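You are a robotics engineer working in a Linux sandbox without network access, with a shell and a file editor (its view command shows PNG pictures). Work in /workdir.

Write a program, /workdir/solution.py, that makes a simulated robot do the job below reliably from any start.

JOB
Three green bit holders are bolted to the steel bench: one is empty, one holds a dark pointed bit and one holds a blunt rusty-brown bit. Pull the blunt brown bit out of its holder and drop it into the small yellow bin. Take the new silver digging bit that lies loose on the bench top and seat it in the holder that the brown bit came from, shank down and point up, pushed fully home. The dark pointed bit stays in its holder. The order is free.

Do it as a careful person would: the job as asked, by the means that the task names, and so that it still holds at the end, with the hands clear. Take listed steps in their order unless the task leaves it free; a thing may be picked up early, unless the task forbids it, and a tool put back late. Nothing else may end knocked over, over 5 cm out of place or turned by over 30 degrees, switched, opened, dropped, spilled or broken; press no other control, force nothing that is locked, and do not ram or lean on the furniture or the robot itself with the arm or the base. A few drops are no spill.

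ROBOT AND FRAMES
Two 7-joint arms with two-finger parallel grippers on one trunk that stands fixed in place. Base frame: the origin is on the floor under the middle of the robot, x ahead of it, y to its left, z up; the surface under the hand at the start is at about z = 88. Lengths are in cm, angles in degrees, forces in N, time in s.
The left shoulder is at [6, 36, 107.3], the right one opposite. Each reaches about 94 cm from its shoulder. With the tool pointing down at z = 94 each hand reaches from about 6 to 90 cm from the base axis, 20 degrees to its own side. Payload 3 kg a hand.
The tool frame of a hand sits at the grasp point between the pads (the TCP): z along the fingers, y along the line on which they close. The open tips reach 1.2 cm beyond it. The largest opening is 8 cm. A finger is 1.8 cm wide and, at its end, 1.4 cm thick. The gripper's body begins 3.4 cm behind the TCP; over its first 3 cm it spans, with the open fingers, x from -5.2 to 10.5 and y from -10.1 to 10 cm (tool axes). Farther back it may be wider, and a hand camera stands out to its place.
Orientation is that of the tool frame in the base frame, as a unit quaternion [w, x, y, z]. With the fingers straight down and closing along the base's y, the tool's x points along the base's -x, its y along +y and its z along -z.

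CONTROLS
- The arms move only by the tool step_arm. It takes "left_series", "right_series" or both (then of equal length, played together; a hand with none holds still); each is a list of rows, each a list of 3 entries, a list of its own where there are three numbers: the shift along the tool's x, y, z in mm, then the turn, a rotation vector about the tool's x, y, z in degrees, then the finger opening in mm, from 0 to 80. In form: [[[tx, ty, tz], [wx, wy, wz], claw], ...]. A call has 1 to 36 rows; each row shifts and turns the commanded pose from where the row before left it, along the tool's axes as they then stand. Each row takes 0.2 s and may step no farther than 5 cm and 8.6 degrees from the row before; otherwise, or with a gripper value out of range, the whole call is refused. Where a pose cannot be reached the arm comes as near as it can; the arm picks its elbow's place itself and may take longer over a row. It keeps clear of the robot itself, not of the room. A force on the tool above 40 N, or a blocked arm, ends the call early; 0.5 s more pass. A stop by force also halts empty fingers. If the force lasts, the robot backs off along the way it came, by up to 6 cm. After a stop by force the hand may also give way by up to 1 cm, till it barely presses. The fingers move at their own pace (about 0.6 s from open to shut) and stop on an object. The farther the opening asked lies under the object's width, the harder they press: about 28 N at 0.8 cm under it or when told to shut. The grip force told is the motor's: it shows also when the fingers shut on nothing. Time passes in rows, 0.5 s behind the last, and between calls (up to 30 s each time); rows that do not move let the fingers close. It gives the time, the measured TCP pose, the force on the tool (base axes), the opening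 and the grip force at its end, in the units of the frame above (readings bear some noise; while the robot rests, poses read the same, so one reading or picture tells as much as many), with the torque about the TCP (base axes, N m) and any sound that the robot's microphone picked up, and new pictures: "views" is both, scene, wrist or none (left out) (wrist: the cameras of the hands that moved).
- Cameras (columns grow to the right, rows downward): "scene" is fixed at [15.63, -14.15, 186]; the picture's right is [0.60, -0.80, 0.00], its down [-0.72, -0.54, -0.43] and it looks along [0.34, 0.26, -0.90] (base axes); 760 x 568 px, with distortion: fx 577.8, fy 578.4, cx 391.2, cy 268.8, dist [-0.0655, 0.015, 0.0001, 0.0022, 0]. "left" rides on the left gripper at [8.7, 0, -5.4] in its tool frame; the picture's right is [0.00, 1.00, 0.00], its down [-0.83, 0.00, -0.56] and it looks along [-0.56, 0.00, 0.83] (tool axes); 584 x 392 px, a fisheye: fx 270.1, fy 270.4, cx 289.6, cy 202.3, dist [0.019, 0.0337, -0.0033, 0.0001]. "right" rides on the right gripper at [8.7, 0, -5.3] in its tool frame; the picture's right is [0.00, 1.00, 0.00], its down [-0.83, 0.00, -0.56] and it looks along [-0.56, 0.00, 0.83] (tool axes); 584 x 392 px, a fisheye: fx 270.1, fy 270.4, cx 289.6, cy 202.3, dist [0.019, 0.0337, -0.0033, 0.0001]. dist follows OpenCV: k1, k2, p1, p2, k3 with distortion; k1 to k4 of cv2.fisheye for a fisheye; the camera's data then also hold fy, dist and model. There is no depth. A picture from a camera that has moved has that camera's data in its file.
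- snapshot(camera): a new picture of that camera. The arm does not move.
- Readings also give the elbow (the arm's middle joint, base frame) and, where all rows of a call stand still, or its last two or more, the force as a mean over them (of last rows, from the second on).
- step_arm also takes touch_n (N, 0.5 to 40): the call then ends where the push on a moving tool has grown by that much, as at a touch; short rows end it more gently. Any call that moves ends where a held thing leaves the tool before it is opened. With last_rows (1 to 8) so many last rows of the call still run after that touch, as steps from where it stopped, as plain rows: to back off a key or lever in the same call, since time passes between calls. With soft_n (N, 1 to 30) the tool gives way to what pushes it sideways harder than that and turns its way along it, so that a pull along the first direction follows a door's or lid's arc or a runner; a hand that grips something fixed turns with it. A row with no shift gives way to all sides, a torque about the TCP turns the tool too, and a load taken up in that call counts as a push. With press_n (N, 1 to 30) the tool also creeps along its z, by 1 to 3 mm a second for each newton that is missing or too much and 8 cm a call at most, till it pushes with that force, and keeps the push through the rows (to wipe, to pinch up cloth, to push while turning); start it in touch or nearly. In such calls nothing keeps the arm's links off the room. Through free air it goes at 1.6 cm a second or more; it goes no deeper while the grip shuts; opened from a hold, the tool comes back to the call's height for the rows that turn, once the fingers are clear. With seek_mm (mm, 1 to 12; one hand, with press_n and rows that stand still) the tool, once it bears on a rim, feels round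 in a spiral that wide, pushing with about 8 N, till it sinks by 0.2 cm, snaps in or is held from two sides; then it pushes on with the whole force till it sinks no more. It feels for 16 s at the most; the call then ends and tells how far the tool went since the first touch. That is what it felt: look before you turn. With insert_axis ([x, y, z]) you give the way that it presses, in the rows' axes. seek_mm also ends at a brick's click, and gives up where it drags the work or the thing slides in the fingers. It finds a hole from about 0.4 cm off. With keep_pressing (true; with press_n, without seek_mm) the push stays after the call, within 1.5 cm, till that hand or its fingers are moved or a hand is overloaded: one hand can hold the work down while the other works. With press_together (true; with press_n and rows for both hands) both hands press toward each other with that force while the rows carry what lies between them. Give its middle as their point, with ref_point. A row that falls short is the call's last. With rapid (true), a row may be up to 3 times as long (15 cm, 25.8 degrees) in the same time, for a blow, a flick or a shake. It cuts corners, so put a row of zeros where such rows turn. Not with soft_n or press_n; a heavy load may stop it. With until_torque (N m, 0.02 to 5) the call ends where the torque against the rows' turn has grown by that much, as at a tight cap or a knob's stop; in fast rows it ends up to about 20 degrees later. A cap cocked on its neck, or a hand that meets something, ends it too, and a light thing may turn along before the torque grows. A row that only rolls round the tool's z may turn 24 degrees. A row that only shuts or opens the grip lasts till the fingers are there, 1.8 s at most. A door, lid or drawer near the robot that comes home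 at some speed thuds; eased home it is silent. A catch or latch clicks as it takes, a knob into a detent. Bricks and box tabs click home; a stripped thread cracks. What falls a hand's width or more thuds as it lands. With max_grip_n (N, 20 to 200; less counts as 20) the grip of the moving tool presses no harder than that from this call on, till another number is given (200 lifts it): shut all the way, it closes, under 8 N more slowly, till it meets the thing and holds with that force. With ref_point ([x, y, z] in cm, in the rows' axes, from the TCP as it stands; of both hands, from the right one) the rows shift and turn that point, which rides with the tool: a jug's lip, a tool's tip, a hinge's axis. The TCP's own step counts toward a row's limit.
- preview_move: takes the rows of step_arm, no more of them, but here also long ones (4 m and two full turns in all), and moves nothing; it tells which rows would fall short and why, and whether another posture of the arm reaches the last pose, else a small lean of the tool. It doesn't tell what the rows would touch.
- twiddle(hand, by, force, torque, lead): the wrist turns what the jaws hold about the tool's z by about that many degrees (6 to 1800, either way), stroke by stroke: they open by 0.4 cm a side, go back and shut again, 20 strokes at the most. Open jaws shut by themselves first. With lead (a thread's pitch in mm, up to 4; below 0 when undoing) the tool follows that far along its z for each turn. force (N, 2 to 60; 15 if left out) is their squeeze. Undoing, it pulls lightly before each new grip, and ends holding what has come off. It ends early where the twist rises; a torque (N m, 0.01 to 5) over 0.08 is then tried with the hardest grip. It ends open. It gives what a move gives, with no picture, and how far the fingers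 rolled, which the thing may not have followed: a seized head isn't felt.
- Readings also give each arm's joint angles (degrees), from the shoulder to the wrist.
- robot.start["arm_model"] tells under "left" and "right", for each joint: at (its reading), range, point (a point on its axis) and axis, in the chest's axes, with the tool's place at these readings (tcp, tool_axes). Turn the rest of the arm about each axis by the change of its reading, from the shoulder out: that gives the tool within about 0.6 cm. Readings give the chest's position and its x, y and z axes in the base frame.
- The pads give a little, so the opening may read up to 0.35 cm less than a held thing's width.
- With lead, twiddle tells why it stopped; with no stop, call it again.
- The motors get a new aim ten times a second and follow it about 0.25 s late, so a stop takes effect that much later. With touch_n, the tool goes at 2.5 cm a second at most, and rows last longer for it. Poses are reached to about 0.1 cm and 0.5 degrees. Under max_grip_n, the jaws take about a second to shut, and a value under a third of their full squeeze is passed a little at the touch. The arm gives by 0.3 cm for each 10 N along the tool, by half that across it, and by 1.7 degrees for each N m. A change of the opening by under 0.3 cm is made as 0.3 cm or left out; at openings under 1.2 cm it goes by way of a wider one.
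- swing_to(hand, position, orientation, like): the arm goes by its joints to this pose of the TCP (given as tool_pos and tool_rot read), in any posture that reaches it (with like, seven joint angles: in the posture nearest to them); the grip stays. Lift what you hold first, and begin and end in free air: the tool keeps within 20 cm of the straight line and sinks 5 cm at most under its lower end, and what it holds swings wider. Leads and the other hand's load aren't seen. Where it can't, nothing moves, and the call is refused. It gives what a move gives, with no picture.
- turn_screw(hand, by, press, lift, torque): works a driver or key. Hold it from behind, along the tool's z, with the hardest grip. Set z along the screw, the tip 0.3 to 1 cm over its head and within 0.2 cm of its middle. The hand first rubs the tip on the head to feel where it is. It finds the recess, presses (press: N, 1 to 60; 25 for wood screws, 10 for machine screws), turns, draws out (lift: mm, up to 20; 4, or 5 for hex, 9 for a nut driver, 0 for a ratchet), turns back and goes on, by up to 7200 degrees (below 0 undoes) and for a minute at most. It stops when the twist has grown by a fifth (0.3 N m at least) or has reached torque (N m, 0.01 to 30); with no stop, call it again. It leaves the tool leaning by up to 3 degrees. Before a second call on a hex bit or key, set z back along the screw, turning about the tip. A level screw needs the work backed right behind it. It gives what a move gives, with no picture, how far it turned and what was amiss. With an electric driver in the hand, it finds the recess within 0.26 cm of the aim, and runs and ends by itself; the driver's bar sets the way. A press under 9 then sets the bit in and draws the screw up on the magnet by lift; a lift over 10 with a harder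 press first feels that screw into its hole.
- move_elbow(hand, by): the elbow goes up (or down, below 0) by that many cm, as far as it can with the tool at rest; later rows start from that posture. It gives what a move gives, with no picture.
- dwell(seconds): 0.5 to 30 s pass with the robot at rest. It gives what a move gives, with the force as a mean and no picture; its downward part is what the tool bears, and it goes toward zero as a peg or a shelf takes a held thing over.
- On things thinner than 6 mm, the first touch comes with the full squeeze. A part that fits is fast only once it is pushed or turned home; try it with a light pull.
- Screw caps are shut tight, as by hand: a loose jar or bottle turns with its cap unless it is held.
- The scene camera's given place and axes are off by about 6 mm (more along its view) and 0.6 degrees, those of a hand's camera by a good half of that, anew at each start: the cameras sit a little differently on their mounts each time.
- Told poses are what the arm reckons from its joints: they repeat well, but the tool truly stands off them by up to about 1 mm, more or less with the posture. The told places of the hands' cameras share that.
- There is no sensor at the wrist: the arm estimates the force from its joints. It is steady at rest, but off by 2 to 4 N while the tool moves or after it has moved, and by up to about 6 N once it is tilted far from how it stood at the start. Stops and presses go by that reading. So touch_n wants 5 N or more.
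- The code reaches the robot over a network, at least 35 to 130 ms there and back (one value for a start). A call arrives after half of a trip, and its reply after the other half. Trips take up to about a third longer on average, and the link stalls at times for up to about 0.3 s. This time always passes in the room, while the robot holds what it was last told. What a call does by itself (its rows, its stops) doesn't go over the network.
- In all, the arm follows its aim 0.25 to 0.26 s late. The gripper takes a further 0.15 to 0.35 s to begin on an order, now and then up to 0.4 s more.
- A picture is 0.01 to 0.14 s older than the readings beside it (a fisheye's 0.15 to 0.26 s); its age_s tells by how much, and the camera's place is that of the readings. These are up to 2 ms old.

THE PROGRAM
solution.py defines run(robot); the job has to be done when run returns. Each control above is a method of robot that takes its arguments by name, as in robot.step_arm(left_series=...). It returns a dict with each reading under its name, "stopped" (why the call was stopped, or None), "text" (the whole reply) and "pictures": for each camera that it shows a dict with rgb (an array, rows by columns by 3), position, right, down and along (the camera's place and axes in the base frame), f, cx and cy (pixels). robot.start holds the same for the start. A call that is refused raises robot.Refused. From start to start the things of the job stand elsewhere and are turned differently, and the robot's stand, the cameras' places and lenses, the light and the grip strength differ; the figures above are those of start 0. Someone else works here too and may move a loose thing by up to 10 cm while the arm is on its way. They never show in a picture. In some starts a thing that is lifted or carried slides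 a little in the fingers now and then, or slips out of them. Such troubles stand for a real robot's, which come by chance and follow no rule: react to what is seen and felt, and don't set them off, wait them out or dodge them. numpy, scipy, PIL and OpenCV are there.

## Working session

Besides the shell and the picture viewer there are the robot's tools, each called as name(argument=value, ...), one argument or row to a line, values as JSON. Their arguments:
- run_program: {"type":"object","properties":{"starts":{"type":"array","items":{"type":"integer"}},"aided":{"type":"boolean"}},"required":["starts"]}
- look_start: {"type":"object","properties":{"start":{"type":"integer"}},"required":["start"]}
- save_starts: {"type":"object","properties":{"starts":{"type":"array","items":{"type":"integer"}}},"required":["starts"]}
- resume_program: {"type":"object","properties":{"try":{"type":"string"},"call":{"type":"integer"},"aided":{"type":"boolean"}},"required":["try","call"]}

Start 0 reads:
clock: 0.0
left_tool_pos: [50.85, 22.95, 125.16]
left_tool_rot: [0.0, 0.0, 1.0, 0.0]
left_wrist_force: [0.0, 0.0, 0.0]
left_ft_torque: [0.0, 0.0, 0.0]
left_width: 8.01
left_grip_force: 0.0
left_joint angles: [7.5, -16.3, 7.3, 109.6, 2.1, 86.6, 14.5]
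left_elbow: [4.79, 35.08, 139.9]
right_tool_pos: [62.92, -25.21, 120.96]
right_tool_rot: [0.0, -0.001, 1.0, 0.0]
right_wrist_force: [0.0, 0.0, 0.0]
right_ft_torque: [0.0, 0.0, 0.0]
right_width: 8.01
right_grip_force: 0.1
right_joint angles: [6.6, 3.1, 4.2, 94.2, -0.2, 82.6, 10.8]
right_elbow: [15.79, -34.19, 138.39]
chest position: [0.01, -0.0, 107.32]
chest axes: [[1.0, 0.0004, 0.0], [-0.0004, 1.0, 0.0], [0.0, 0.0, 1.0]]
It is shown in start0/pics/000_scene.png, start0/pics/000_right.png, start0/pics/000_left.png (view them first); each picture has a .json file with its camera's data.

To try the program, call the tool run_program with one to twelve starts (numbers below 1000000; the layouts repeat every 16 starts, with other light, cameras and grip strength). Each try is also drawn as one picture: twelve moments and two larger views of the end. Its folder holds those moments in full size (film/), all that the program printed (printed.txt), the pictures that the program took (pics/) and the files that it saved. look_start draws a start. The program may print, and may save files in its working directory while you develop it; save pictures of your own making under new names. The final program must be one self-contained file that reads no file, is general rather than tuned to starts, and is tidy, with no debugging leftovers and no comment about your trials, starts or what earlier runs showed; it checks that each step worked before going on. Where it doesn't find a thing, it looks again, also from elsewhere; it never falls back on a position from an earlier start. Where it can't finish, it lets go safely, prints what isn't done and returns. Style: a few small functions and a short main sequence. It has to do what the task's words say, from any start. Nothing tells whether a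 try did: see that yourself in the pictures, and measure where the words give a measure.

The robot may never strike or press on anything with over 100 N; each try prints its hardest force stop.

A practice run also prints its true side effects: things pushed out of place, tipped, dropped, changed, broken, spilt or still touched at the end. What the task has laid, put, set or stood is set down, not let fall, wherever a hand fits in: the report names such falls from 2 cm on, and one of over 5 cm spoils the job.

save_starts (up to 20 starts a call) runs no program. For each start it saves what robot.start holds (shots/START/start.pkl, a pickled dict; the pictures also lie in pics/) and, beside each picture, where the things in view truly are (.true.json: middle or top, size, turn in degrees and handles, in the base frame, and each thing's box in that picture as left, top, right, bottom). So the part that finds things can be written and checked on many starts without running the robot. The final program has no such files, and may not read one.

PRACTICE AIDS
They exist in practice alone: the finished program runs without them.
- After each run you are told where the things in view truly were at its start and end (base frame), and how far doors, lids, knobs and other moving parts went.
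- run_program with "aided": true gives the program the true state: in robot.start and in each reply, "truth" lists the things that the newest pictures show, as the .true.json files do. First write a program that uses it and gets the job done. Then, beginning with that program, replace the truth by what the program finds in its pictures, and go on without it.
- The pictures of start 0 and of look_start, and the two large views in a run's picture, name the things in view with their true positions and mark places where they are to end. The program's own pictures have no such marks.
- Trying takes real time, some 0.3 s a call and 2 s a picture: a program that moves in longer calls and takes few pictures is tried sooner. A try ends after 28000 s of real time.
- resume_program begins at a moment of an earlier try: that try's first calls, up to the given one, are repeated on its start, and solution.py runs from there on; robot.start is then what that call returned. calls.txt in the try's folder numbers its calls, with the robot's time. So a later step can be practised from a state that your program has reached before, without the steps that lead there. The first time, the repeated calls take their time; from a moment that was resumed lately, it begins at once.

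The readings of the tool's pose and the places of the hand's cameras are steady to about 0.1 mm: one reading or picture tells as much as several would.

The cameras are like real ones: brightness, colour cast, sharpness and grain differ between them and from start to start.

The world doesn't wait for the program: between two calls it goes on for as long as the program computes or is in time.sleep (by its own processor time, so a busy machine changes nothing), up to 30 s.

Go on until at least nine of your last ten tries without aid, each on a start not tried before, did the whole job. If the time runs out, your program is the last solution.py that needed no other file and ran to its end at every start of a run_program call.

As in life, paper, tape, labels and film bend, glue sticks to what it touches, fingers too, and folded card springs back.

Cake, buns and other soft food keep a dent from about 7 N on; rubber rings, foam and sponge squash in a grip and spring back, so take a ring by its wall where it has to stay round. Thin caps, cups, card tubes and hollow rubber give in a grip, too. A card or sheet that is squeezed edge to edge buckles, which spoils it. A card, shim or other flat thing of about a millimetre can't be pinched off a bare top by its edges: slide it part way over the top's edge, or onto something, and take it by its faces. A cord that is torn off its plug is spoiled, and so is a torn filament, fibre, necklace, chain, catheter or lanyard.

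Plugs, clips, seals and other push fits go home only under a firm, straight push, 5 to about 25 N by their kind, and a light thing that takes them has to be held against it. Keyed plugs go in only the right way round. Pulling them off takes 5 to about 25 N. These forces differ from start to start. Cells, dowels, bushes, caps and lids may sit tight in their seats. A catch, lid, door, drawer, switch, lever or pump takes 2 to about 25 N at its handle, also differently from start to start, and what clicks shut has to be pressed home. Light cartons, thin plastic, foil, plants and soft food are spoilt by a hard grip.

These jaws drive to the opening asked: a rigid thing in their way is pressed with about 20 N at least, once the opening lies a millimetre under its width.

```bash
cd /workdir; ls -laR . | head -50; cat start0/pics/*.json; python -c "import cv2, scipy, numpy; print(cv2.__version__, scipy.__version__, numpy.__version__)"; nproc; pip list 2>/dev/null | head -60
```

```text
.:
total 16
drwxr-xr-x  4 agent agent 4096 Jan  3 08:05 .
drwxr-xr-x 22 root  root  4096 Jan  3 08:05 ..
drwxr-xr-x  2 agent agent 4096 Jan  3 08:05 pics
drwxr-xr-x  3 agent agent 4096 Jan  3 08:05 start0

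./pics:
total 8
drwxr-xr-x 2 agent agent 4096 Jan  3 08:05 .
drwxr-xr-x 4 agent agent 4096 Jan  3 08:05 ..

./start0:
total 12
drwxr-xr-x 3 agent agent 4096 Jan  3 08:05 .
drwxr-xr-x 4 agent agent 4096 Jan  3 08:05 ..
drwxr-xr-x 2 agent agent 4096 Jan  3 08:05 pics

./start0/pics:
total 1300
drwxr-xr-x 2 agent agent   4096 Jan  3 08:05 .
drwxr-xr-x 3 agent agent   4096 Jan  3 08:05 ..
-rw-r--r-- 1 agent agent    268 Jan  1  1970 000_left.json
-rw-r--r-- 1 agent agent 379572 Jan  1  1970 000_left.png
-rw-r--r-- 1 agent agent    269 Jan  1  1970 000_right.json
-rw-r--r-- 1 agent agent 358432 Jan  1  1970 000_right.png
-rw-r--r-- 1 agent agent    273 Jan  1  1970 000_scene.json
-rw-r--r-- 1 agent agent 567388 Jan  1  1970 000_scene.png
{"position": [42.26, 22.91, 130.51], "right": [-0.0016, 1.0, 0.0011], "down": [0.8269, 0.0007, 0.5623], "along": [0.5623, 0.0018, -0.8269], "f": 270.1, "cx": 289.6, "cy": 202.3, "fy": 270.4, "dist": [0.019, 0.0337, -0.0033, 0.0001], "model": "fisheye", "age_s": 0.225}{"position": [54.36, -25.27, 126.28], "right": [-0.0016, 1.0, 0.0014], "down": [0.8262, 0.0005, 0.5634], "along": [0.5634, 0.0021, -0.8262], "f": 270.1, "cx": 289.6, "cy": 202.3, "fy": 270.4, "dist": [0.019, 0.0337, -0.0033, 0.0001], "model": "fisheye", "age_s": 0.216}{"position": [15.63, -14.15, 186.0], "right": [0.5967, -0.8025, 0.0], "down": [-0.7246, -0.5388, -0.4298], "along": [0.3449, 0.2565, -0.9029], "f": 577.8, "cx": 391.2, "cy": 268.8, "fy": 578.4, "dist": [-0.0655, 0.015, 0.0001, 0.0022, 0], "model": "radial", "age_s": 0.101}4.12.0 1.16.1 2.3.5
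2
```

View /workdir/start0/pics/000_scene.png

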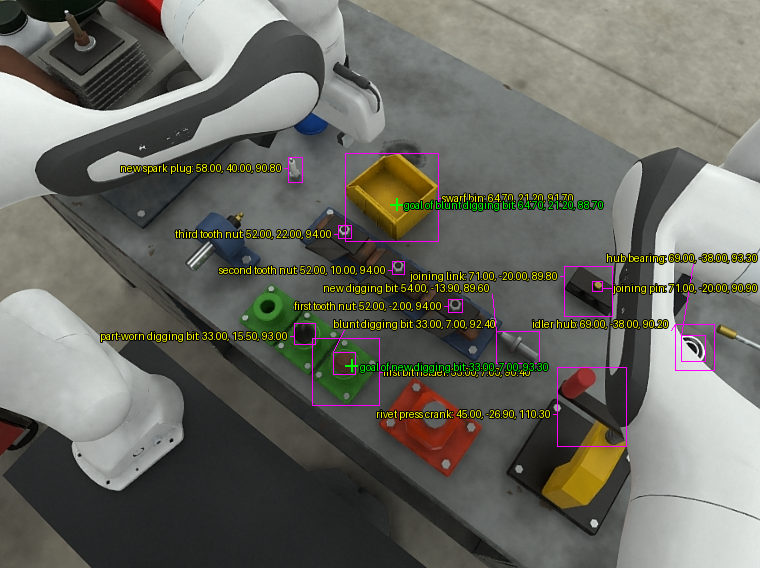

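View /workdir/start0/pics/000_right.png

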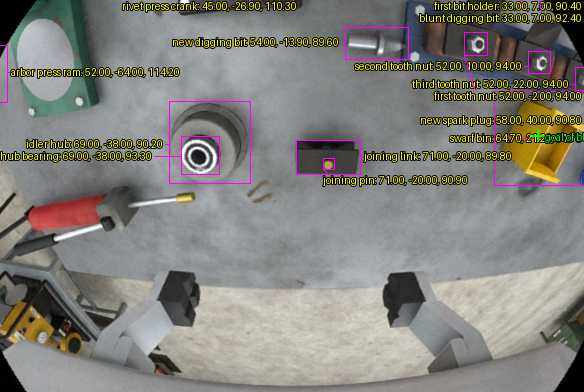

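View /workdir/start0/pics/000_left.png

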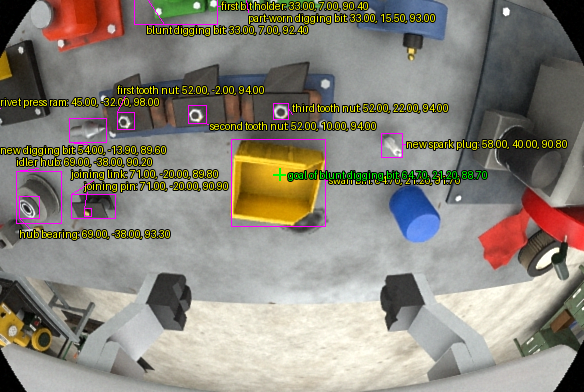

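save_starts(
  starts=[0,1,2,3,4,5,6,7,8,9,10,11,12,13,14,15],
)

```text
shots/0: start.pkl, pics/000_scene.true.json, pics/000_right.true.json, pics/000_left.true.json
shots/1: start.pkl, pics/000_scene.true.json, pics/000_right.true.json, pics/000_left.true.json
shots/2: start.pkl, pics/000_scene.true.json, pics/000_right.true.json, pics/000_left.true.json
shots/3: start.pkl, pics/000_scene.true.json, pics/000_right.true.json, pics/000_left.true.json
shots/4: start.pkl, pics/000_scene.true.json, pics/000_right.true.json, pics/000_left.true.json
shots/5: start.pkl, pics/000_scene.true.json, pics/000_right.true.json, pics/000_left.true.json
shots/6: start.pkl, pics/000_scene.true.json, pics/000_right.true.json, pics/000_left.true.json
shots/7: start.pkl, pics/000_scene.true.json, pics/000_right.true.json, pics/000_left.true.json
shots/8: start.pkl, pics/000_scene.true.json, pics/000_right.true.json, pics/000_left.true.json
shots/9: start.pkl, pics/000_scene.true.json, pics/000_right.true.json, pics/000_left.true.json
shots/10: start.pkl, pics/000_scene.true.json, pics/000_right.true.json, pics/000_left.true.json
shots/11: start.pkl, pics/000_scene.true.json, pics/000_right.true.json, pics/000_left.true.json
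shots/12: start.pkl, pics/000_scene.true.json, pics/000_right.true.json, pics/000_left.true.json
shots/13: start.pkl, pics/000_scene.true.json, pics/000_right.true.json, pics/000_left.true.json
shots/14: start.pkl, pics/000_scene.true.json, pics/000_right.true.json, pics/000_left.true.json
shots/15: start.pkl, pics/000_scene.true.json, pics/000_right.true.json, pics/000_left.true.json
```

```bash
cd /workdir; ls shots/0 shots/0/pics; cat shots/0/pics/000_scene.true.json; python -c "
import pickle
s=pickle.load(open('shots/0/start.pkl','rb'))
for k,v in s.items():
    if k=='pictures':
        for c,p in v.items(): print(c,{a:(b if a!='rgb' else b.shape) for a,b in p.items()})
    else: print(k,':',v)
"
```

```text
shots/0:
pics
start.pkl

shots/0/pics:
000_left.json
000_left.png
000_left.true.json
000_right.json
000_right.png
000_right.true.json
000_scene.json
000_scene.png
000_scene.true.json
{"time_s": 0.0, "things": [{"name": "first bit holder", "centre": [33.0, 7.0, 90.4], "size": [8.0, 9.0, 4.7], "yaw": 90.0, "tilt": 0, "foot_top_z": [88.0, 92.7], "box": [312, 338, 379, 405]}, {"name": "blunt digging bit", "centre": [33.0, 7.0, 92.4], "size": [3.2, 3.2, 6.4], "yaw": 90.0, "tilt": 0, "foot_top_z": [89.2, 95.6], "box": [333, 352, 355, 374]}, {"name": "swarf bin", "centre": [64.7, 21.2, 91.7], "size": [10.5, 14.0, 7.5], "yaw": 171.0, "tilt": 0, "foot_top_z": [88.0, 95.5], "box": [345, 153, 438, 241]}, {"name": "new digging bit", "centre": [54.0, -13.9, 89.6], "size": [3.6, 3.1, 8.2], "yaw": -180.0, "tilt": 89, "foot_top_z": [87.9, 91.2], "box": [496, 331, 539, 363]}, {"name": "rivet press crank", "centre": [45.0, -26.9, 110.3], "handles": [[45.0, -23.2, 113.8]], "moves": "turns", "axis": [0.0, 0.0, -1.0], "pivot": [45.0, -32.0, 108.0], "now": 0.0, "shut_open": [0.0,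 1130.0], "box": [557, 367, 626, 446]}, {"name": "rivet press ram", "centre": [45.0, -32.0, 98.0], "moves": "slides", "axis": [0.0, 0.0, -1.0], "now": 0.0, "shut_open": [0.0, 2.6]}, {"name": "hub bearing", "centre": [69.0, -38.0, 93.3], "moves": "slides", "axis": [0.0, 0.0, -1.0], "now": 0.0, "shut_open": [0.0, 1.5], "box": [681, 335, 705, 361]}, {"name": "third tooth nut", "centre": [52.0, 22.0, 94.0], "moves": "turns", "axis": [0.0, 0.0, -1.0], "pivot": [52.0, 22.0, 93.2], "now": 45.0, "shut_open": [-1080.0, 60.0], "box": [338, 225, 351, 238]}, {"name": "joining pin", "centre": [71.0, -20.0, 90.9], "moves": "slides", "axis": [0.0, 0.0, -1.0], "now": 0.0, "shut_open": [0.0, 1.0], "box": [592, 281, 602, 291]}, {"name": "joining link", "centre": [71.0, -20.0, 89.8], "size": [9.0, 4.0, 3.6], "yaw": 90.0, "tilt": 0, "foot_top_z": [88.0, 91.6], "box": [564, 266, 612, 316]}, {"name": "second tooth nut", "centre": [52.0, 10.0, 94.0], "moves": "turns", "axis": [0.0, 0.0, -1.0], "pivot": [52.0, 10.0, 93.2], "now": 45.0, "shut_open": [-1080.0, 60.0], "box": [392, 261, 404, 274]}, {"name": "idler hub", "centre": [69.0, -38.0, 90.2], "size": [12.4, 12.4, 4.5], "yaw": 90.0, "tilt": 0, "foot_top_z": [88.0, 92.5], "box": [675, 324, 714, 370]}, {"name": "first tooth nut", "centre": [52.0, -2.0, 94.0], "moves": "turns", "axis": [0.0, 0.0, -1.0], "pivot": [52.0, -2.0, 93.2], "now": 45.0, "shut_open": [-1080.0, 60.0], "box": [448, 299, 462, 312]}, {"name": "part-worn digging bit", "centre": [33.0, 15.5, 93.0], "size": [3.6, 3.6, 7.5], "yaw": 90.0, "tilt": 0, "foot_top_z": [89.2, 96.7], "box": [294, 323, 315, 344]}, {"name": "new spark plug", "centre": [58.0, 40.0, 90.8], "size": [2.0, 2.3, 5.6], "yaw": 90.0, "tilt": 0, "foot_top_z": [88.0, 93.6], "box": [288, 157, 302, 182]}, {"name": "arbor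 press ram", "centre": [52.0, -64.0, 114.2], "moves": "slides", "axis": [0.0, 0.0, -1.0], "now": -0.0, "shut_open": [0.0, 7.0]}]}stopped : None
text : clock: 0.0
left_tool_pos: [50.85, 22.95, 125.16]
left_tool_rot: [0.0, 0.0, 1.0, 0.0]
left_wrist_force: [0.0, 0.0, 0.0]
left_ft_torque: [0.0, 0.0, 0.0]
left_width: 8.01
left_grip_force: 0.0
left_joint angles: [7.5, -16.3, 7.3, 109.6, 2.1, 86.6, 14.5]
left_elbow: [4.79, 35.08, 139.9]
right_tool_pos: [62.92, -25.21, 120.96]
right_tool_rot: [0.0, -0.001, 1.0, 0.0]
right_wrist_force: [0.0, 0.0, 0.0]
right_ft_torque: [0.0, 0.0, 0.0]
right_width: 8.01
right_grip_force: 0.1
right_joint angles: [6.6, 3.1, 4.2, 94.2, -0.2, 82.6, 10.8]
right_elbow: [15.79, -34.19, 138.39]
chest position: [0.01, -0.0, 107.32]
chest axes: [[1.0, 0.0004, 0.0], [-0.0004, 1.0, 0.0], [0.0, 0.0, 1.0]]
clock : 0.0
left_tool_pos : [50.85, 22.95, 125.16]
left_tool_rot : [0.0, 0.0, 1.0, 0.0]
left_wrist_force : [0.0, 0.0, 0.0]
left_ft_torque : [0.0, 0.0, 0.0]
left_width : 8.01
left_grip_force : 0.0
left_joint angles : [7.5, -16.3, 7.3, 109.6, 2.1, 86.6, 14.5]
left_elbow : [4.79, 35.08, 139.9]
right_tool_pos : [62.92, -25.21, 120.96]
right_tool_rot : [0.0, -0.001, 1.0, 0.0]
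right_wrist_force : [0.0, 0.0, 0.0]
right_ft_torque : [0.0, 0.0, 0.0]
right_width : 8.01
right_grip_force : 0.1
right_joint angles : [6.6, 3.1, 4.2, 94.2, -0.2, 82.6, 10.8]
right_elbow : [15.79, -34.19, 138.39]
chest position : [0.01, -0.0, 107.32]
chest axes : [[1.0, 0.0004, 0.0], [-0.0004, 1.0, 0.0], [0.0, 0.0, 1.0]]
scene {'position': array([ 15.63, -14.15, 186.  ]), 'right': array([ 0.5967, -0.8025,  0.    ]), 'down': array([-0.7246, -0.5388, -0.4298]), 'along': array([ 0.3449,  0.2565, -0.9029]), 'f': 577.8, 'cx': 391.2, 'cy': 268.8, 'fy': 578.4, 'dist': array([-0.0655,  0.015 ,  0.0001,  0.0022,  0.    ]), 'model': 'radial', 'age_s': 0.101, 'rgb': (568, 760, 3)}
right {'position': array([ 54.36, -25.27, 126.28]), 'right': array([-0.0016,  1.    ,  0.0014]), 'down': array([8.262e-01, 5.000e-04, 5.634e-01]), 'along': array([ 0.5634,  0.0021, -0.8262]), 'f': 270.1, 'cx': 289.6, 'cy': 202.3, 'fy': 270.4, 'dist': array([ 0.019 ,  0.0337, -0.0033,  0.0001]), 'model': 'fisheye', 'age_s': 0.216, 'rgb': (392, 584, 3)}
left {'position': array([ 42.26,  22.91, 130.51]), 'right': array([-0.0016,  1.    ,  0.0011]), 'down': array([8.269e-01, 7.000e-04, 5.623e-01]), 'along': array([ 0.5623,  0.0018, -0.8269]), 'f': 270.1, 'cx': 289.6, 'cy': 202.3, 'fy': 270.4, 'dist': array([ 0.019 ,  0.0337, -0.0033,  0.0001]), 'model': 'fisheye', 'age_s': 0.225, 'rgb': (392, 584, 3)}
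arm_model : {'left': {'at': [7.52, -16.33, 7.34, 109.62, 2.07, 86.62, 14.47], 'range': [[-164.0, 164.0], [-99.0, 99.0], [-164.0, 164.0], [6.0, 174.0], [-164.0, 164.0], [-33.0, 179.0], [-209.0, 119.0]], 'point': [[6.0, 36.0, 0.0], [6.0, 36.0, 0.0], [-2.81, 37.16, 30.33], [4.84, 35.09, 32.63], [42.36, 25.12, 38.57], [42.36, 25.12, 38.57], [50.87, 22.92, 27.86]], 'axis': [[0.0, 0.0, -1.0], [0.1309, 0.9914, 0.0], [0.2787, -0.0368, -0.9597], [0.2514, 0.9672, 0.0359], [-0.9667, 0.2491, 0.0597], [0.2495, 0.9684, -0.0002], [0.0007, 0.0, 1.0]], 'slides': [False, False, False, False, False, False, False], 'tcp': [50.87, 22.92, 17.86], 'tool_axes': [[-1.0, -0.0005, 0.0007], [-0.0005, 1.0, 0.0], [-0.0007, 0.0, -1.0]]}, 'right': {'at': [6.64, 3.13, 4.2, 94.24, -0.21, 82.6, 10.81], 'range': [[-164.0, 164.0], [-99.0, 99.0], [-164.0, 164.0], [6.0, 174.0], [-164.0, 164.0], [-33.0, 179.0], [-209.0, 119.0]], 'point': [[6.0, -36.0, 0.0], [6.0, -36.0, 0.0], [7.72, -35.8, 31.55], [15.81, -34.25, 31.1], [54.25, -26.91, 34.36], [54.25, -26.91, 34.36], [62.9, -25.24, 23.67]], 'axis': [[0.0, 0.0, 1.0], [-0.1156, 0.9933, 0.0], [0.0543, 0.0063, 0.9985], [-0.1879, 0.9822, 0.004], [0.974, 0.1869, -0.1282], [-0.1884, 0.9821, 0.0004], [0.0006, 0.0005, -1.0]], 'slides': [False, False, False, False, False, False, False], 'tcp': [62.91, -25.24, 13.67], 'tool_axes': [[-1.0, -0.0008, -0.0006], [-0.0008, 1.0, 0.0005], [0.0006, 0.0005, -1.0]]}}
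```

```bash
cd /workdir; cat > dev.py <<'E'
import pickle, json, glob, numpy as np, cv2
def load(s):
    st=pickle.load(open(f'shots/{s}/start.pkl','rb'))
    tr={}
    for f in sorted(glob.glob(f'shots/{s}/pics/*.true.json')):
        for t in json.load(open(f))['things']: tr[t['name']]=t
    return st,tr
def save(name,rgb): cv2.imwrite(name,rgb[...,::-1] if rgb.ndim==3 else rgb)
def grid(ims,n):
    ims=list(ims)
    while len(ims)%n: ims.append(np.zeros_like(ims[0]))
    return np.vstack([np.hstack(ims[i:i+n]) for i in range(0,len(ims),n)])
E
mkdir -p v; python -c "
from dev import *
for s in range(16):
    st,tr=load(s)
    print(s, st['left_tool_pos'], st['left_tool_rot'],st['right_tool_pos'],st['right_tool_rot'],st['chest position'],st['pictures']['scene']['position'],st['pictures']['scene']['along'],st['pictures']['scene']['f'],st['pictures']['scene']['rgb'].shape,st['pictures']['left']['f'],st['pictures']['left']['rgb'].shape)
    for n,t in tr.items():
        if 'bit' in n or 'bin' in n: print('    ',n,t['centre'],t.get('size'),t.get('yaw'),t.get('tilt'),t.get('foot_top_z'))
for k in range(4):
    save(f'v/scenes{k}.png',grid([load(s)[0]['pictures']['scene']['rgb'] for s in range(4*k,4*k+4)],2))
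"
```

```text
0 [50.85, 22.95, 125.16] [0.0, 0.0, 1.0, 0.0] [62.92, -25.21, 120.96] [0.0, -0.001, 1.0, 0.0] [0.01, -0.0, 107.32] [ 15.63 -14.15 186.  ] [ 0.3449  0.2565 -0.9029] 577.8 (568, 760, 3) 270.1 (392, 584, 3)
     first bit holder [33.0, 7.0, 90.4] [8.0, 9.0, 4.7] 90.0 0 [88.0, 92.7]
     blunt digging bit [33.0, 7.0, 92.4] [3.2, 3.2, 6.4] 90.0 0 [89.2, 95.6]
     swarf bin [64.7, 21.2, 91.7] [10.5, 14.0, 7.5] 171.0 0 [88.0, 95.5]
     new digging bit [54.0, -13.9, 89.6] [3.6, 3.1, 8.2] -180.0 89 [87.9, 91.2]
     part-worn digging bit [33.0, 15.5, 93.0] [3.6, 3.6, 7.5] 90.0 0 [89.2, 96.7]
1 [46.89, 12.29, 120.03] [-0.001, 0.0, 1.0, 0.0] [58.41, -28.23, 125.56] [0.001, 0.001, 1.0, 0.0] [-0.0, 0.02, 107.31] [ 13.38  -7.57 189.68] [ 0.3721  0.03   -0.9277] 471.7 (568, 760, 3) 270.1 (392, 584, 3)
     first bit holder [33.0, 2.0, 90.4] [8.0, 9.0, 4.7] 90.0 0 [88.0, 92.7]
     blunt digging bit [33.0, 2.0, 92.4] [3.2, 3.2, 6.4] 90.0 0 [89.2, 95.6]
     swarf bin [79.6, 3.0, 91.7] [10.5, 14.0, 7.5] 48.0 0 [88.0, 95.5]
     new digging bit [54.0, -18.9, 89.6] [3.6, 3.1, 8.2] -180.0 89 [87.9, 91.2]
     part-worn digging bit [33.0, 10.5, 93.0] [3.6, 3.6, 7.5] 90.0 0 [89.2, 96.7]
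2 [51.36, 31.93, 124.84] [0.0, 0.0, 1.0, 0.0] [54.83, -11.55, 124.25] [0.0, -0.001, 1.0, 0.0] [-0.0, 0.0, 107.3] [ 44.02   2.48 192.67] [ 0.0099  0.1651 -0.9862] 554.9 (568, 760, 3) 270.1 (392, 584, 3)
     first bit holder [33.0, 12.0, 90.4] [8.0, 9.0, 4.7] 90.0 0 [88.0, 92.7]
     blunt digging bit [33.0, 12.0, 92.4] [3.2, 3.2, 6.4] 90.0 0 [89.2, 95.6]
     swarf bin [73.1, 26.0, 91.7] [10.5, 14.0, 7.5] -142.0 0 [88.0, 95.5]
     new digging bit [54.0, -8.9, 89.6] [3.6, 3.1, 8.2] -180.0 89 [87.9, 91.2]
     part-worn digging bit [33.0, 20.5, 93.0] [3.6, 3.6, 7.5] 90.0 0 [89.2, 96.7]
3 [59.91, 28.18, 122.96] [0.0, -0.001, 1.0, 0.0] [60.26, -20.53, 125.39] [0.0, 0.0, 1.0, 0.001] [-0.02, 0.01, 107.3] [ 22.35   1.78 192.24] [ 0.2862 -0.077  -0.9551] 472.0 (568, 760, 3) 270.1 (392, 584, 3)
     first bit holder [38.0, 7.0, 90.4] [8.0, 9.0, 4.7] 90.0 0 [88.0, 92.7]
     blunt digging bit [38.0, 7.0, 92.4] [3.2, 3.2, 6.4] 90.0 0 [89.2, 95.6]
     swarf bin [81.8, -4.4, 91.7] [10.5, 14.0, 7.5] 162.0 0 [88.0, 95.5]
     new digging bit [59.0, -13.9, 89.6] [3.6, 3.1, 8.2] -180.0 89 [87.9, 91.2]
     part-worn digging bit [38.0, 15.5, 93.0] [3.6, 3.6, 7.5] 90.0 0 [89.2, 96.7]
4 [52.37, 22.79, 124.07] [0.0, 0.0, 1.0, 0.0] [55.34, -20.46, 119.54] [0.0, 0.0, 1.0, 0.0] [0.01, -0.0, 107.29] [ 19.82   5.56 188.32] [ 0.2258 -0.1062 -0.9684] 500.1 (568, 760, 3) 270.1 (392, 584, 3)
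     first bit holder [33.0, 7.0, 90.4] [8.0, 9.0, 4.7] 90.0 0 [88.0, 92.7]
     blunt digging bit [33.0, 7.0, 92.4] [3.2, 3.2, 6.4] 90.0 0 [89.2, 95.6]
     swarf bin [68.0, -2.1, 91.7] [10.5, 14.0, 7.5] 165.0 0 [88.0, 95.5]
     new digging bit [54.0, -13.9, 89.6] [3.6, 3.1, 8.2] -180.0 89 [87.9, 91.2]
     part-worn digging bit [33.0, 15.5, 93.0] [3.6, 3.6, 7.5] 90.0 0 [89.2, 96.7]
5 [50.2, 29.92, 119.97] [0.0, 0.0, 1.0, 0.0] [54.42, -22.53, 118.48] [0.0, 0.0, 1.0, 0.0] [-0.01, -0.02, 107.29] [ 20.88  22.75 189.67] [ 0.276  -0.2159 -0.9366] 543.2 (568, 760, 3) 270.1 (392, 584, 3)
     first bit holder [33.0, 12.0, 90.4] [8.0, 9.0, 4.7] 90.0 0 [88.0, 92.7]
     blunt digging bit [33.0, 12.0, 92.4] [3.2, 3.2, 6.4] 90.0 0 [89.2, 95.6]
     swarf bin [79.0, 4.7, 91.7] [10.5, 14.0, 7.5] -57.0 0 [88.0, 95.5]
     new digging bit [54.0, -8.9, 89.6] [3.6, 3.1, 8.2] -180.0 89 [87.9, 91.2]
     part-worn digging bit [33.0, 20.5, 93.0] [3.6, 3.6, 7.5] 90.0 0 [89.2, 96.7]
6 [52.53, 23.94, 120.5] [0.0, 0.0, 1.0, 0.0] [55.78, -12.49, 120.62] [0.0, -0.001, 1.0, 0.0] [-0.01, 0.01, 107.32] [ 63.78  26.21 191.46] [-0.1585 -0.1888 -0.9691] 595.8 (568, 760, 3) 270.1 (392, 584, 3)
     first bit holder [38.0, 7.0, 90.4] [8.0, 9.0, 4.7] 90.0 0 [88.0, 92.7]
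     blunt digging bit [38.0, 7.0, 92.4] [3.2, 3.2, 6.4] 90.0 0 [89.2, 95.6]
     swarf bin [81.7, 20.1, 91.7] [10.5, 14.0, 7.5] 72.0 0 [88.0, 95.5]
     new digging bit [59.0, -13.9, 89.6] [3.6, 3.1, 8.2] -180.0 89 [87.9, 91.2]
     part-worn digging bit [38.0, 15.5, 93.0] [3.6, 3.6, 7.5] 90.0 0 [89.2, 96.7]
7 [57.93, 34.45, 125.59] [0.0, 0.0, 1.0, 0.0] [62.48, -26.25, 122.27] [0.0, 0.0, 1.0, 0.0] [0.0, 0.01, 107.31] [ 37.76  22.15 192.12] [ 0.1541 -0.1746 -0.9725] 682.2 (568, 760, 3) 270.1 (392, 584, 3)
     first bit holder [38.0, 7.0, 90.4] [8.0, 9.0, 4.7] 90.0 0 [88.0, 92.7]
     blunt digging bit [38.0, 7.0, 92.4] [3.2, 3.2, 6.4] 90.0 0 [89.2, 95.6]
     swarf bin [83.5, 15.9, 91.7] [10.5, 14.0, 7.5] -100.0 0 [88.0, 95.5]
     new digging bit [59.0, -13.9, 89.6] [3.6, 3.1, 8.2] -180.0 89 [87.9, 91.2]
8 [46.41, 22.63, 118.76] [0.0, -0.001, 1.0, 0.0] [51.92, -16.62, 119.9] [0.001, 0.0, 1.0, -0.001] [0.01, -0.01, 107.28] [ 31.77   3.77 193.33] [ 0.1377 -0.067  -0.9882] 461.6 (568, 760, 3) 270.1 (392, 584, 3)
     first bit holder [33.0, 7.0, 90.4] [8.0, 9.0, 4.7] 90.0 0 [88.0, 92.7]
     blunt digging bit [33.0, 7.0, 92.4] [3.2, 3.2, 6.4] 90.0 0 [89.2, 95.6]
     swarf bin [76.9, 4.3, 91.7] [10.5, 14.0, 7.5] 157.0 0 [88.0, 95.5]
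     new digging bit [54.0, -13.9, 89.6] [3.6, 3.1, 8.2] -180.0 89 [87.9, 91.2]
     part-worn digging bit [33.0, 15.5, 93.0] [3.6, 3.6, 7.5] 90.0 0 [89.2, 96.7]
9 [54.49, 23.74, 125.46] [0.0, -0.001, 1.0, 0.0] [56.71, -25.67, 126.46] [0.0, 0.001, 1.0, -0.001] [-0.02, -0.01, 107.3] [ 52.64 -10.57 190.09] [-0.0992  0.1924 -0.9763] 689.8 (568, 760, 3) 270.1 (392, 584, 3)
     first bit holder [33.0, 7.0, 90.4] [8.0, 9.0, 4.7] 90.0 0 [88.0, 92.7]
     blunt digging bit [33.0, 7.0, 92.4] [3.2, 3.2, 6.4] 90.0 0 [89.2, 95.6]
     swarf bin [69.2, 11.6, 91.7] [10.5, 14.0, 7.5] 116.0 0 [88.0, 95.5]
     new digging bit [54.0, -13.9, 89.6] [3.6, 3.1, 8.2] -180.0 89 [87.9, 91.2]
     part-worn digging bit [33.0, 15.5, 93.0] [3.6, 3.6, 7.5] 90.0 0 [89.2, 96.7]
10 [57.73, 17.27, 123.28] [-0.001, 0.0, 1.0, 0.0] [54.6, -33.34, 122.18] [0.0, -0.001, 1.0, 0.0] [-0.01, 0.02, 107.29] [ 35.01 -18.27 193.31] [ 0.0826  0.2149 -0.9731] 651.8 (568, 760, 3) 270.1 (392, 584, 3)
     first bit holder [33.0, 2.0, 90.4] [8.0, 9.0, 4.7] 90.0 0 [88.0, 92.7]
     blunt digging bit [33.0, 2.0, 92.4] [3.2, 3.2, 6.4] 90.0 0 [89.2, 95.6]
     swarf bin [76.5, 3.7, 91.7] [10.5, 14.0, 7.5] 15.0 0 [88.0, 95.5]
     new digging bit [54.0, -18.9, 89.6] [3.6, 3.1, 8.2] -180.0 89 [87.9, 91.2]
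11 [43.29, 28.86, 116.67] [-0.001, -0.001, 1.0, 0.0] [57.68, -16.78, 127.14] [0.0, 0.0, 1.0, 0.0] [0.0, 0.01, 107.3] [ 28.02   7.17 189.72] [ 0.1645 -0.0454 -0.9853] 477.9 (568, 760, 3) 270.1 (392, 584, 3)
     first bit holder [33.0, 12.0, 90.4] [8.0, 9.0, 4.7] 90.0 0 [88.0, 92.7]
     blunt digging bit [33.0, 12.0, 92.4] [3.2, 3.2, 6.4] 90.0 0 [89.2, 95.6]
     swarf bin [69.6, 18.0, 91.7] [10.5, 14.0, 7.5] 76.0 0 [88.0, 95.5]
     new digging bit [54.0, -8.9, 89.6] [3.6, 3.1, 8.2] -180.0 89 [87.9, 91.2]
     part-worn digging bit [33.0, 20.5, 93.0] [3.6, 3.6, 7.5] 90.0 0 [89.2, 96.7]
12 [47.98, 27.78, 120.91] [0.001, 0.0, 1.0, 0.0] [49.61, -14.09, 117.13] [0.0, 0.0, 1.0, 0.0] [-0.0, 0.0, 107.31] [ 53.37  23.82 192.06] [-0.062  -0.2694 -0.961 ] 633.2 (568, 760, 3) 270.1 (392, 584, 3)
     first bit holder [38.0, 7.0, 90.4] [8.0, 9.0, 4.7] 90.0 0 [88.0, 92.7]
     blunt digging bit [38.0, 7.0, 92.4] [3.2, 3.2, 6.4] 90.0 0 [89.2, 95.6]
     swarf bin [80.2, 5.8, 91.7] [10.5, 14.0, 7.5] -68.0 0 [88.0, 95.5]
     new digging bit [59.0, -13.9, 89.6] [3.6, 3.1, 8.2] -180.0 89 [87.9, 91.2]
     part-worn digging bit [38.0, 15.5, 93.0] [3.6, 3.6, 7.5] 90.0 0 [89.2, 96.7]
13 [61.46, 22.01, 124.69] [0.0, -0.002, 1.0, 0.0] [63.01, -21.15, 120.0] [0.001, -0.001, 1.0, 0.0] [-0.02, 0.0, 107.3] [ 13.31  -5.54 180.8 ] [ 0.412   0.0846 -0.9072] 531.7 (568, 760, 3) 270.1 (392, 584, 3)
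     first bit holder [38.0, 7.0, 90.4] [8.0, 9.0, 4.7] 90.0 0 [88.0, 92.7]
     blunt digging bit [38.0, 7.0, 92.4] [3.2, 3.2, 6.4] 90.0 0 [89.2, 95.6]
     swarf bin [69.5, 6.8, 91.7] [10.5, 14.0, 7.5] 179.0 0 [88.0, 95.5]
     new digging bit [59.0, -13.9, 89.6] [3.6, 3.1, 8.2] -180.0 89 [87.9, 91.2]
     part-worn digging bit [38.0, 15.5, 93.0] [3.6, 3.6, 7.5] 90.0 0 [89.2, 96.7]
14 [46.86, 23.91, 123.45] [0.0, 0.0, 1.0, 0.0] [49.53, -19.47, 121.53] [0.0, 0.0, 1.0, 0.0] [-0.0, -0.01, 107.31] [ 60.48  -5.92 196.83] [-0.0567  0.0756 -0.9955] 601.1 (568, 760, 3) 270.1 (392, 584, 3)
     first bit holder [43.0, 7.0, 90.4] [8.0, 9.0, 4.7] 90.0 0 [88.0, 92.7]
     blunt digging bit [43.0, 7.0, 92.4] [3.2, 3.2, 6.4] 90.0 0 [89.2, 95.6]
     swarf bin [87.2, -5.8, 91.7] [10.5, 14.0, 7.5] -71.0 0 [88.0, 95.5]
     new digging bit [64.0, -13.9, 89.6] [3.6, 3.1, 8.2] -180.0 89 [87.9, 91.2]
     part-worn digging bit [43.0, 15.5, 93.0] [3.6, 3.6, 7.5] 90.0 0 [89.2, 96.7]
15 [51.94, 32.07, 116.94] [0.001, 0.0, 1.0, 0.0] [53.93, -18.56, 124.41] [0.0, 0.0, 1.0, 0.0] [-0.0, -0.01, 107.32] [ 36.01  13.51 191.71] [ 0.0945 -0.044  -0.9945] 502.7 (568, 760, 3) 270.1 (392, 584, 3)
     first bit holder [33.0, 12.0, 90.4] [8.0, 9.0, 4.7] 90.0 0 [88.0, 92.7]
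     blunt digging bit [33.0, 12.0, 92.4] [3.2, 3.2, 6.4] 90.0 0 [89.2, 95.6]
     swarf bin [73.1, 13.8, 91.7] [10.5, 14.0, 7.5] -105.0 0 [88.0, 95.5]
     new digging bit [54.0, -8.9, 89.6] [3.6, 3.1, 8.2] -180.0 89 [87.9, 91.2]
     part-worn digging bit [33.0, 20.5, 93.0] [3.6, 3.6, 7.5] 90.0 0 [89.2, 96.7]
```

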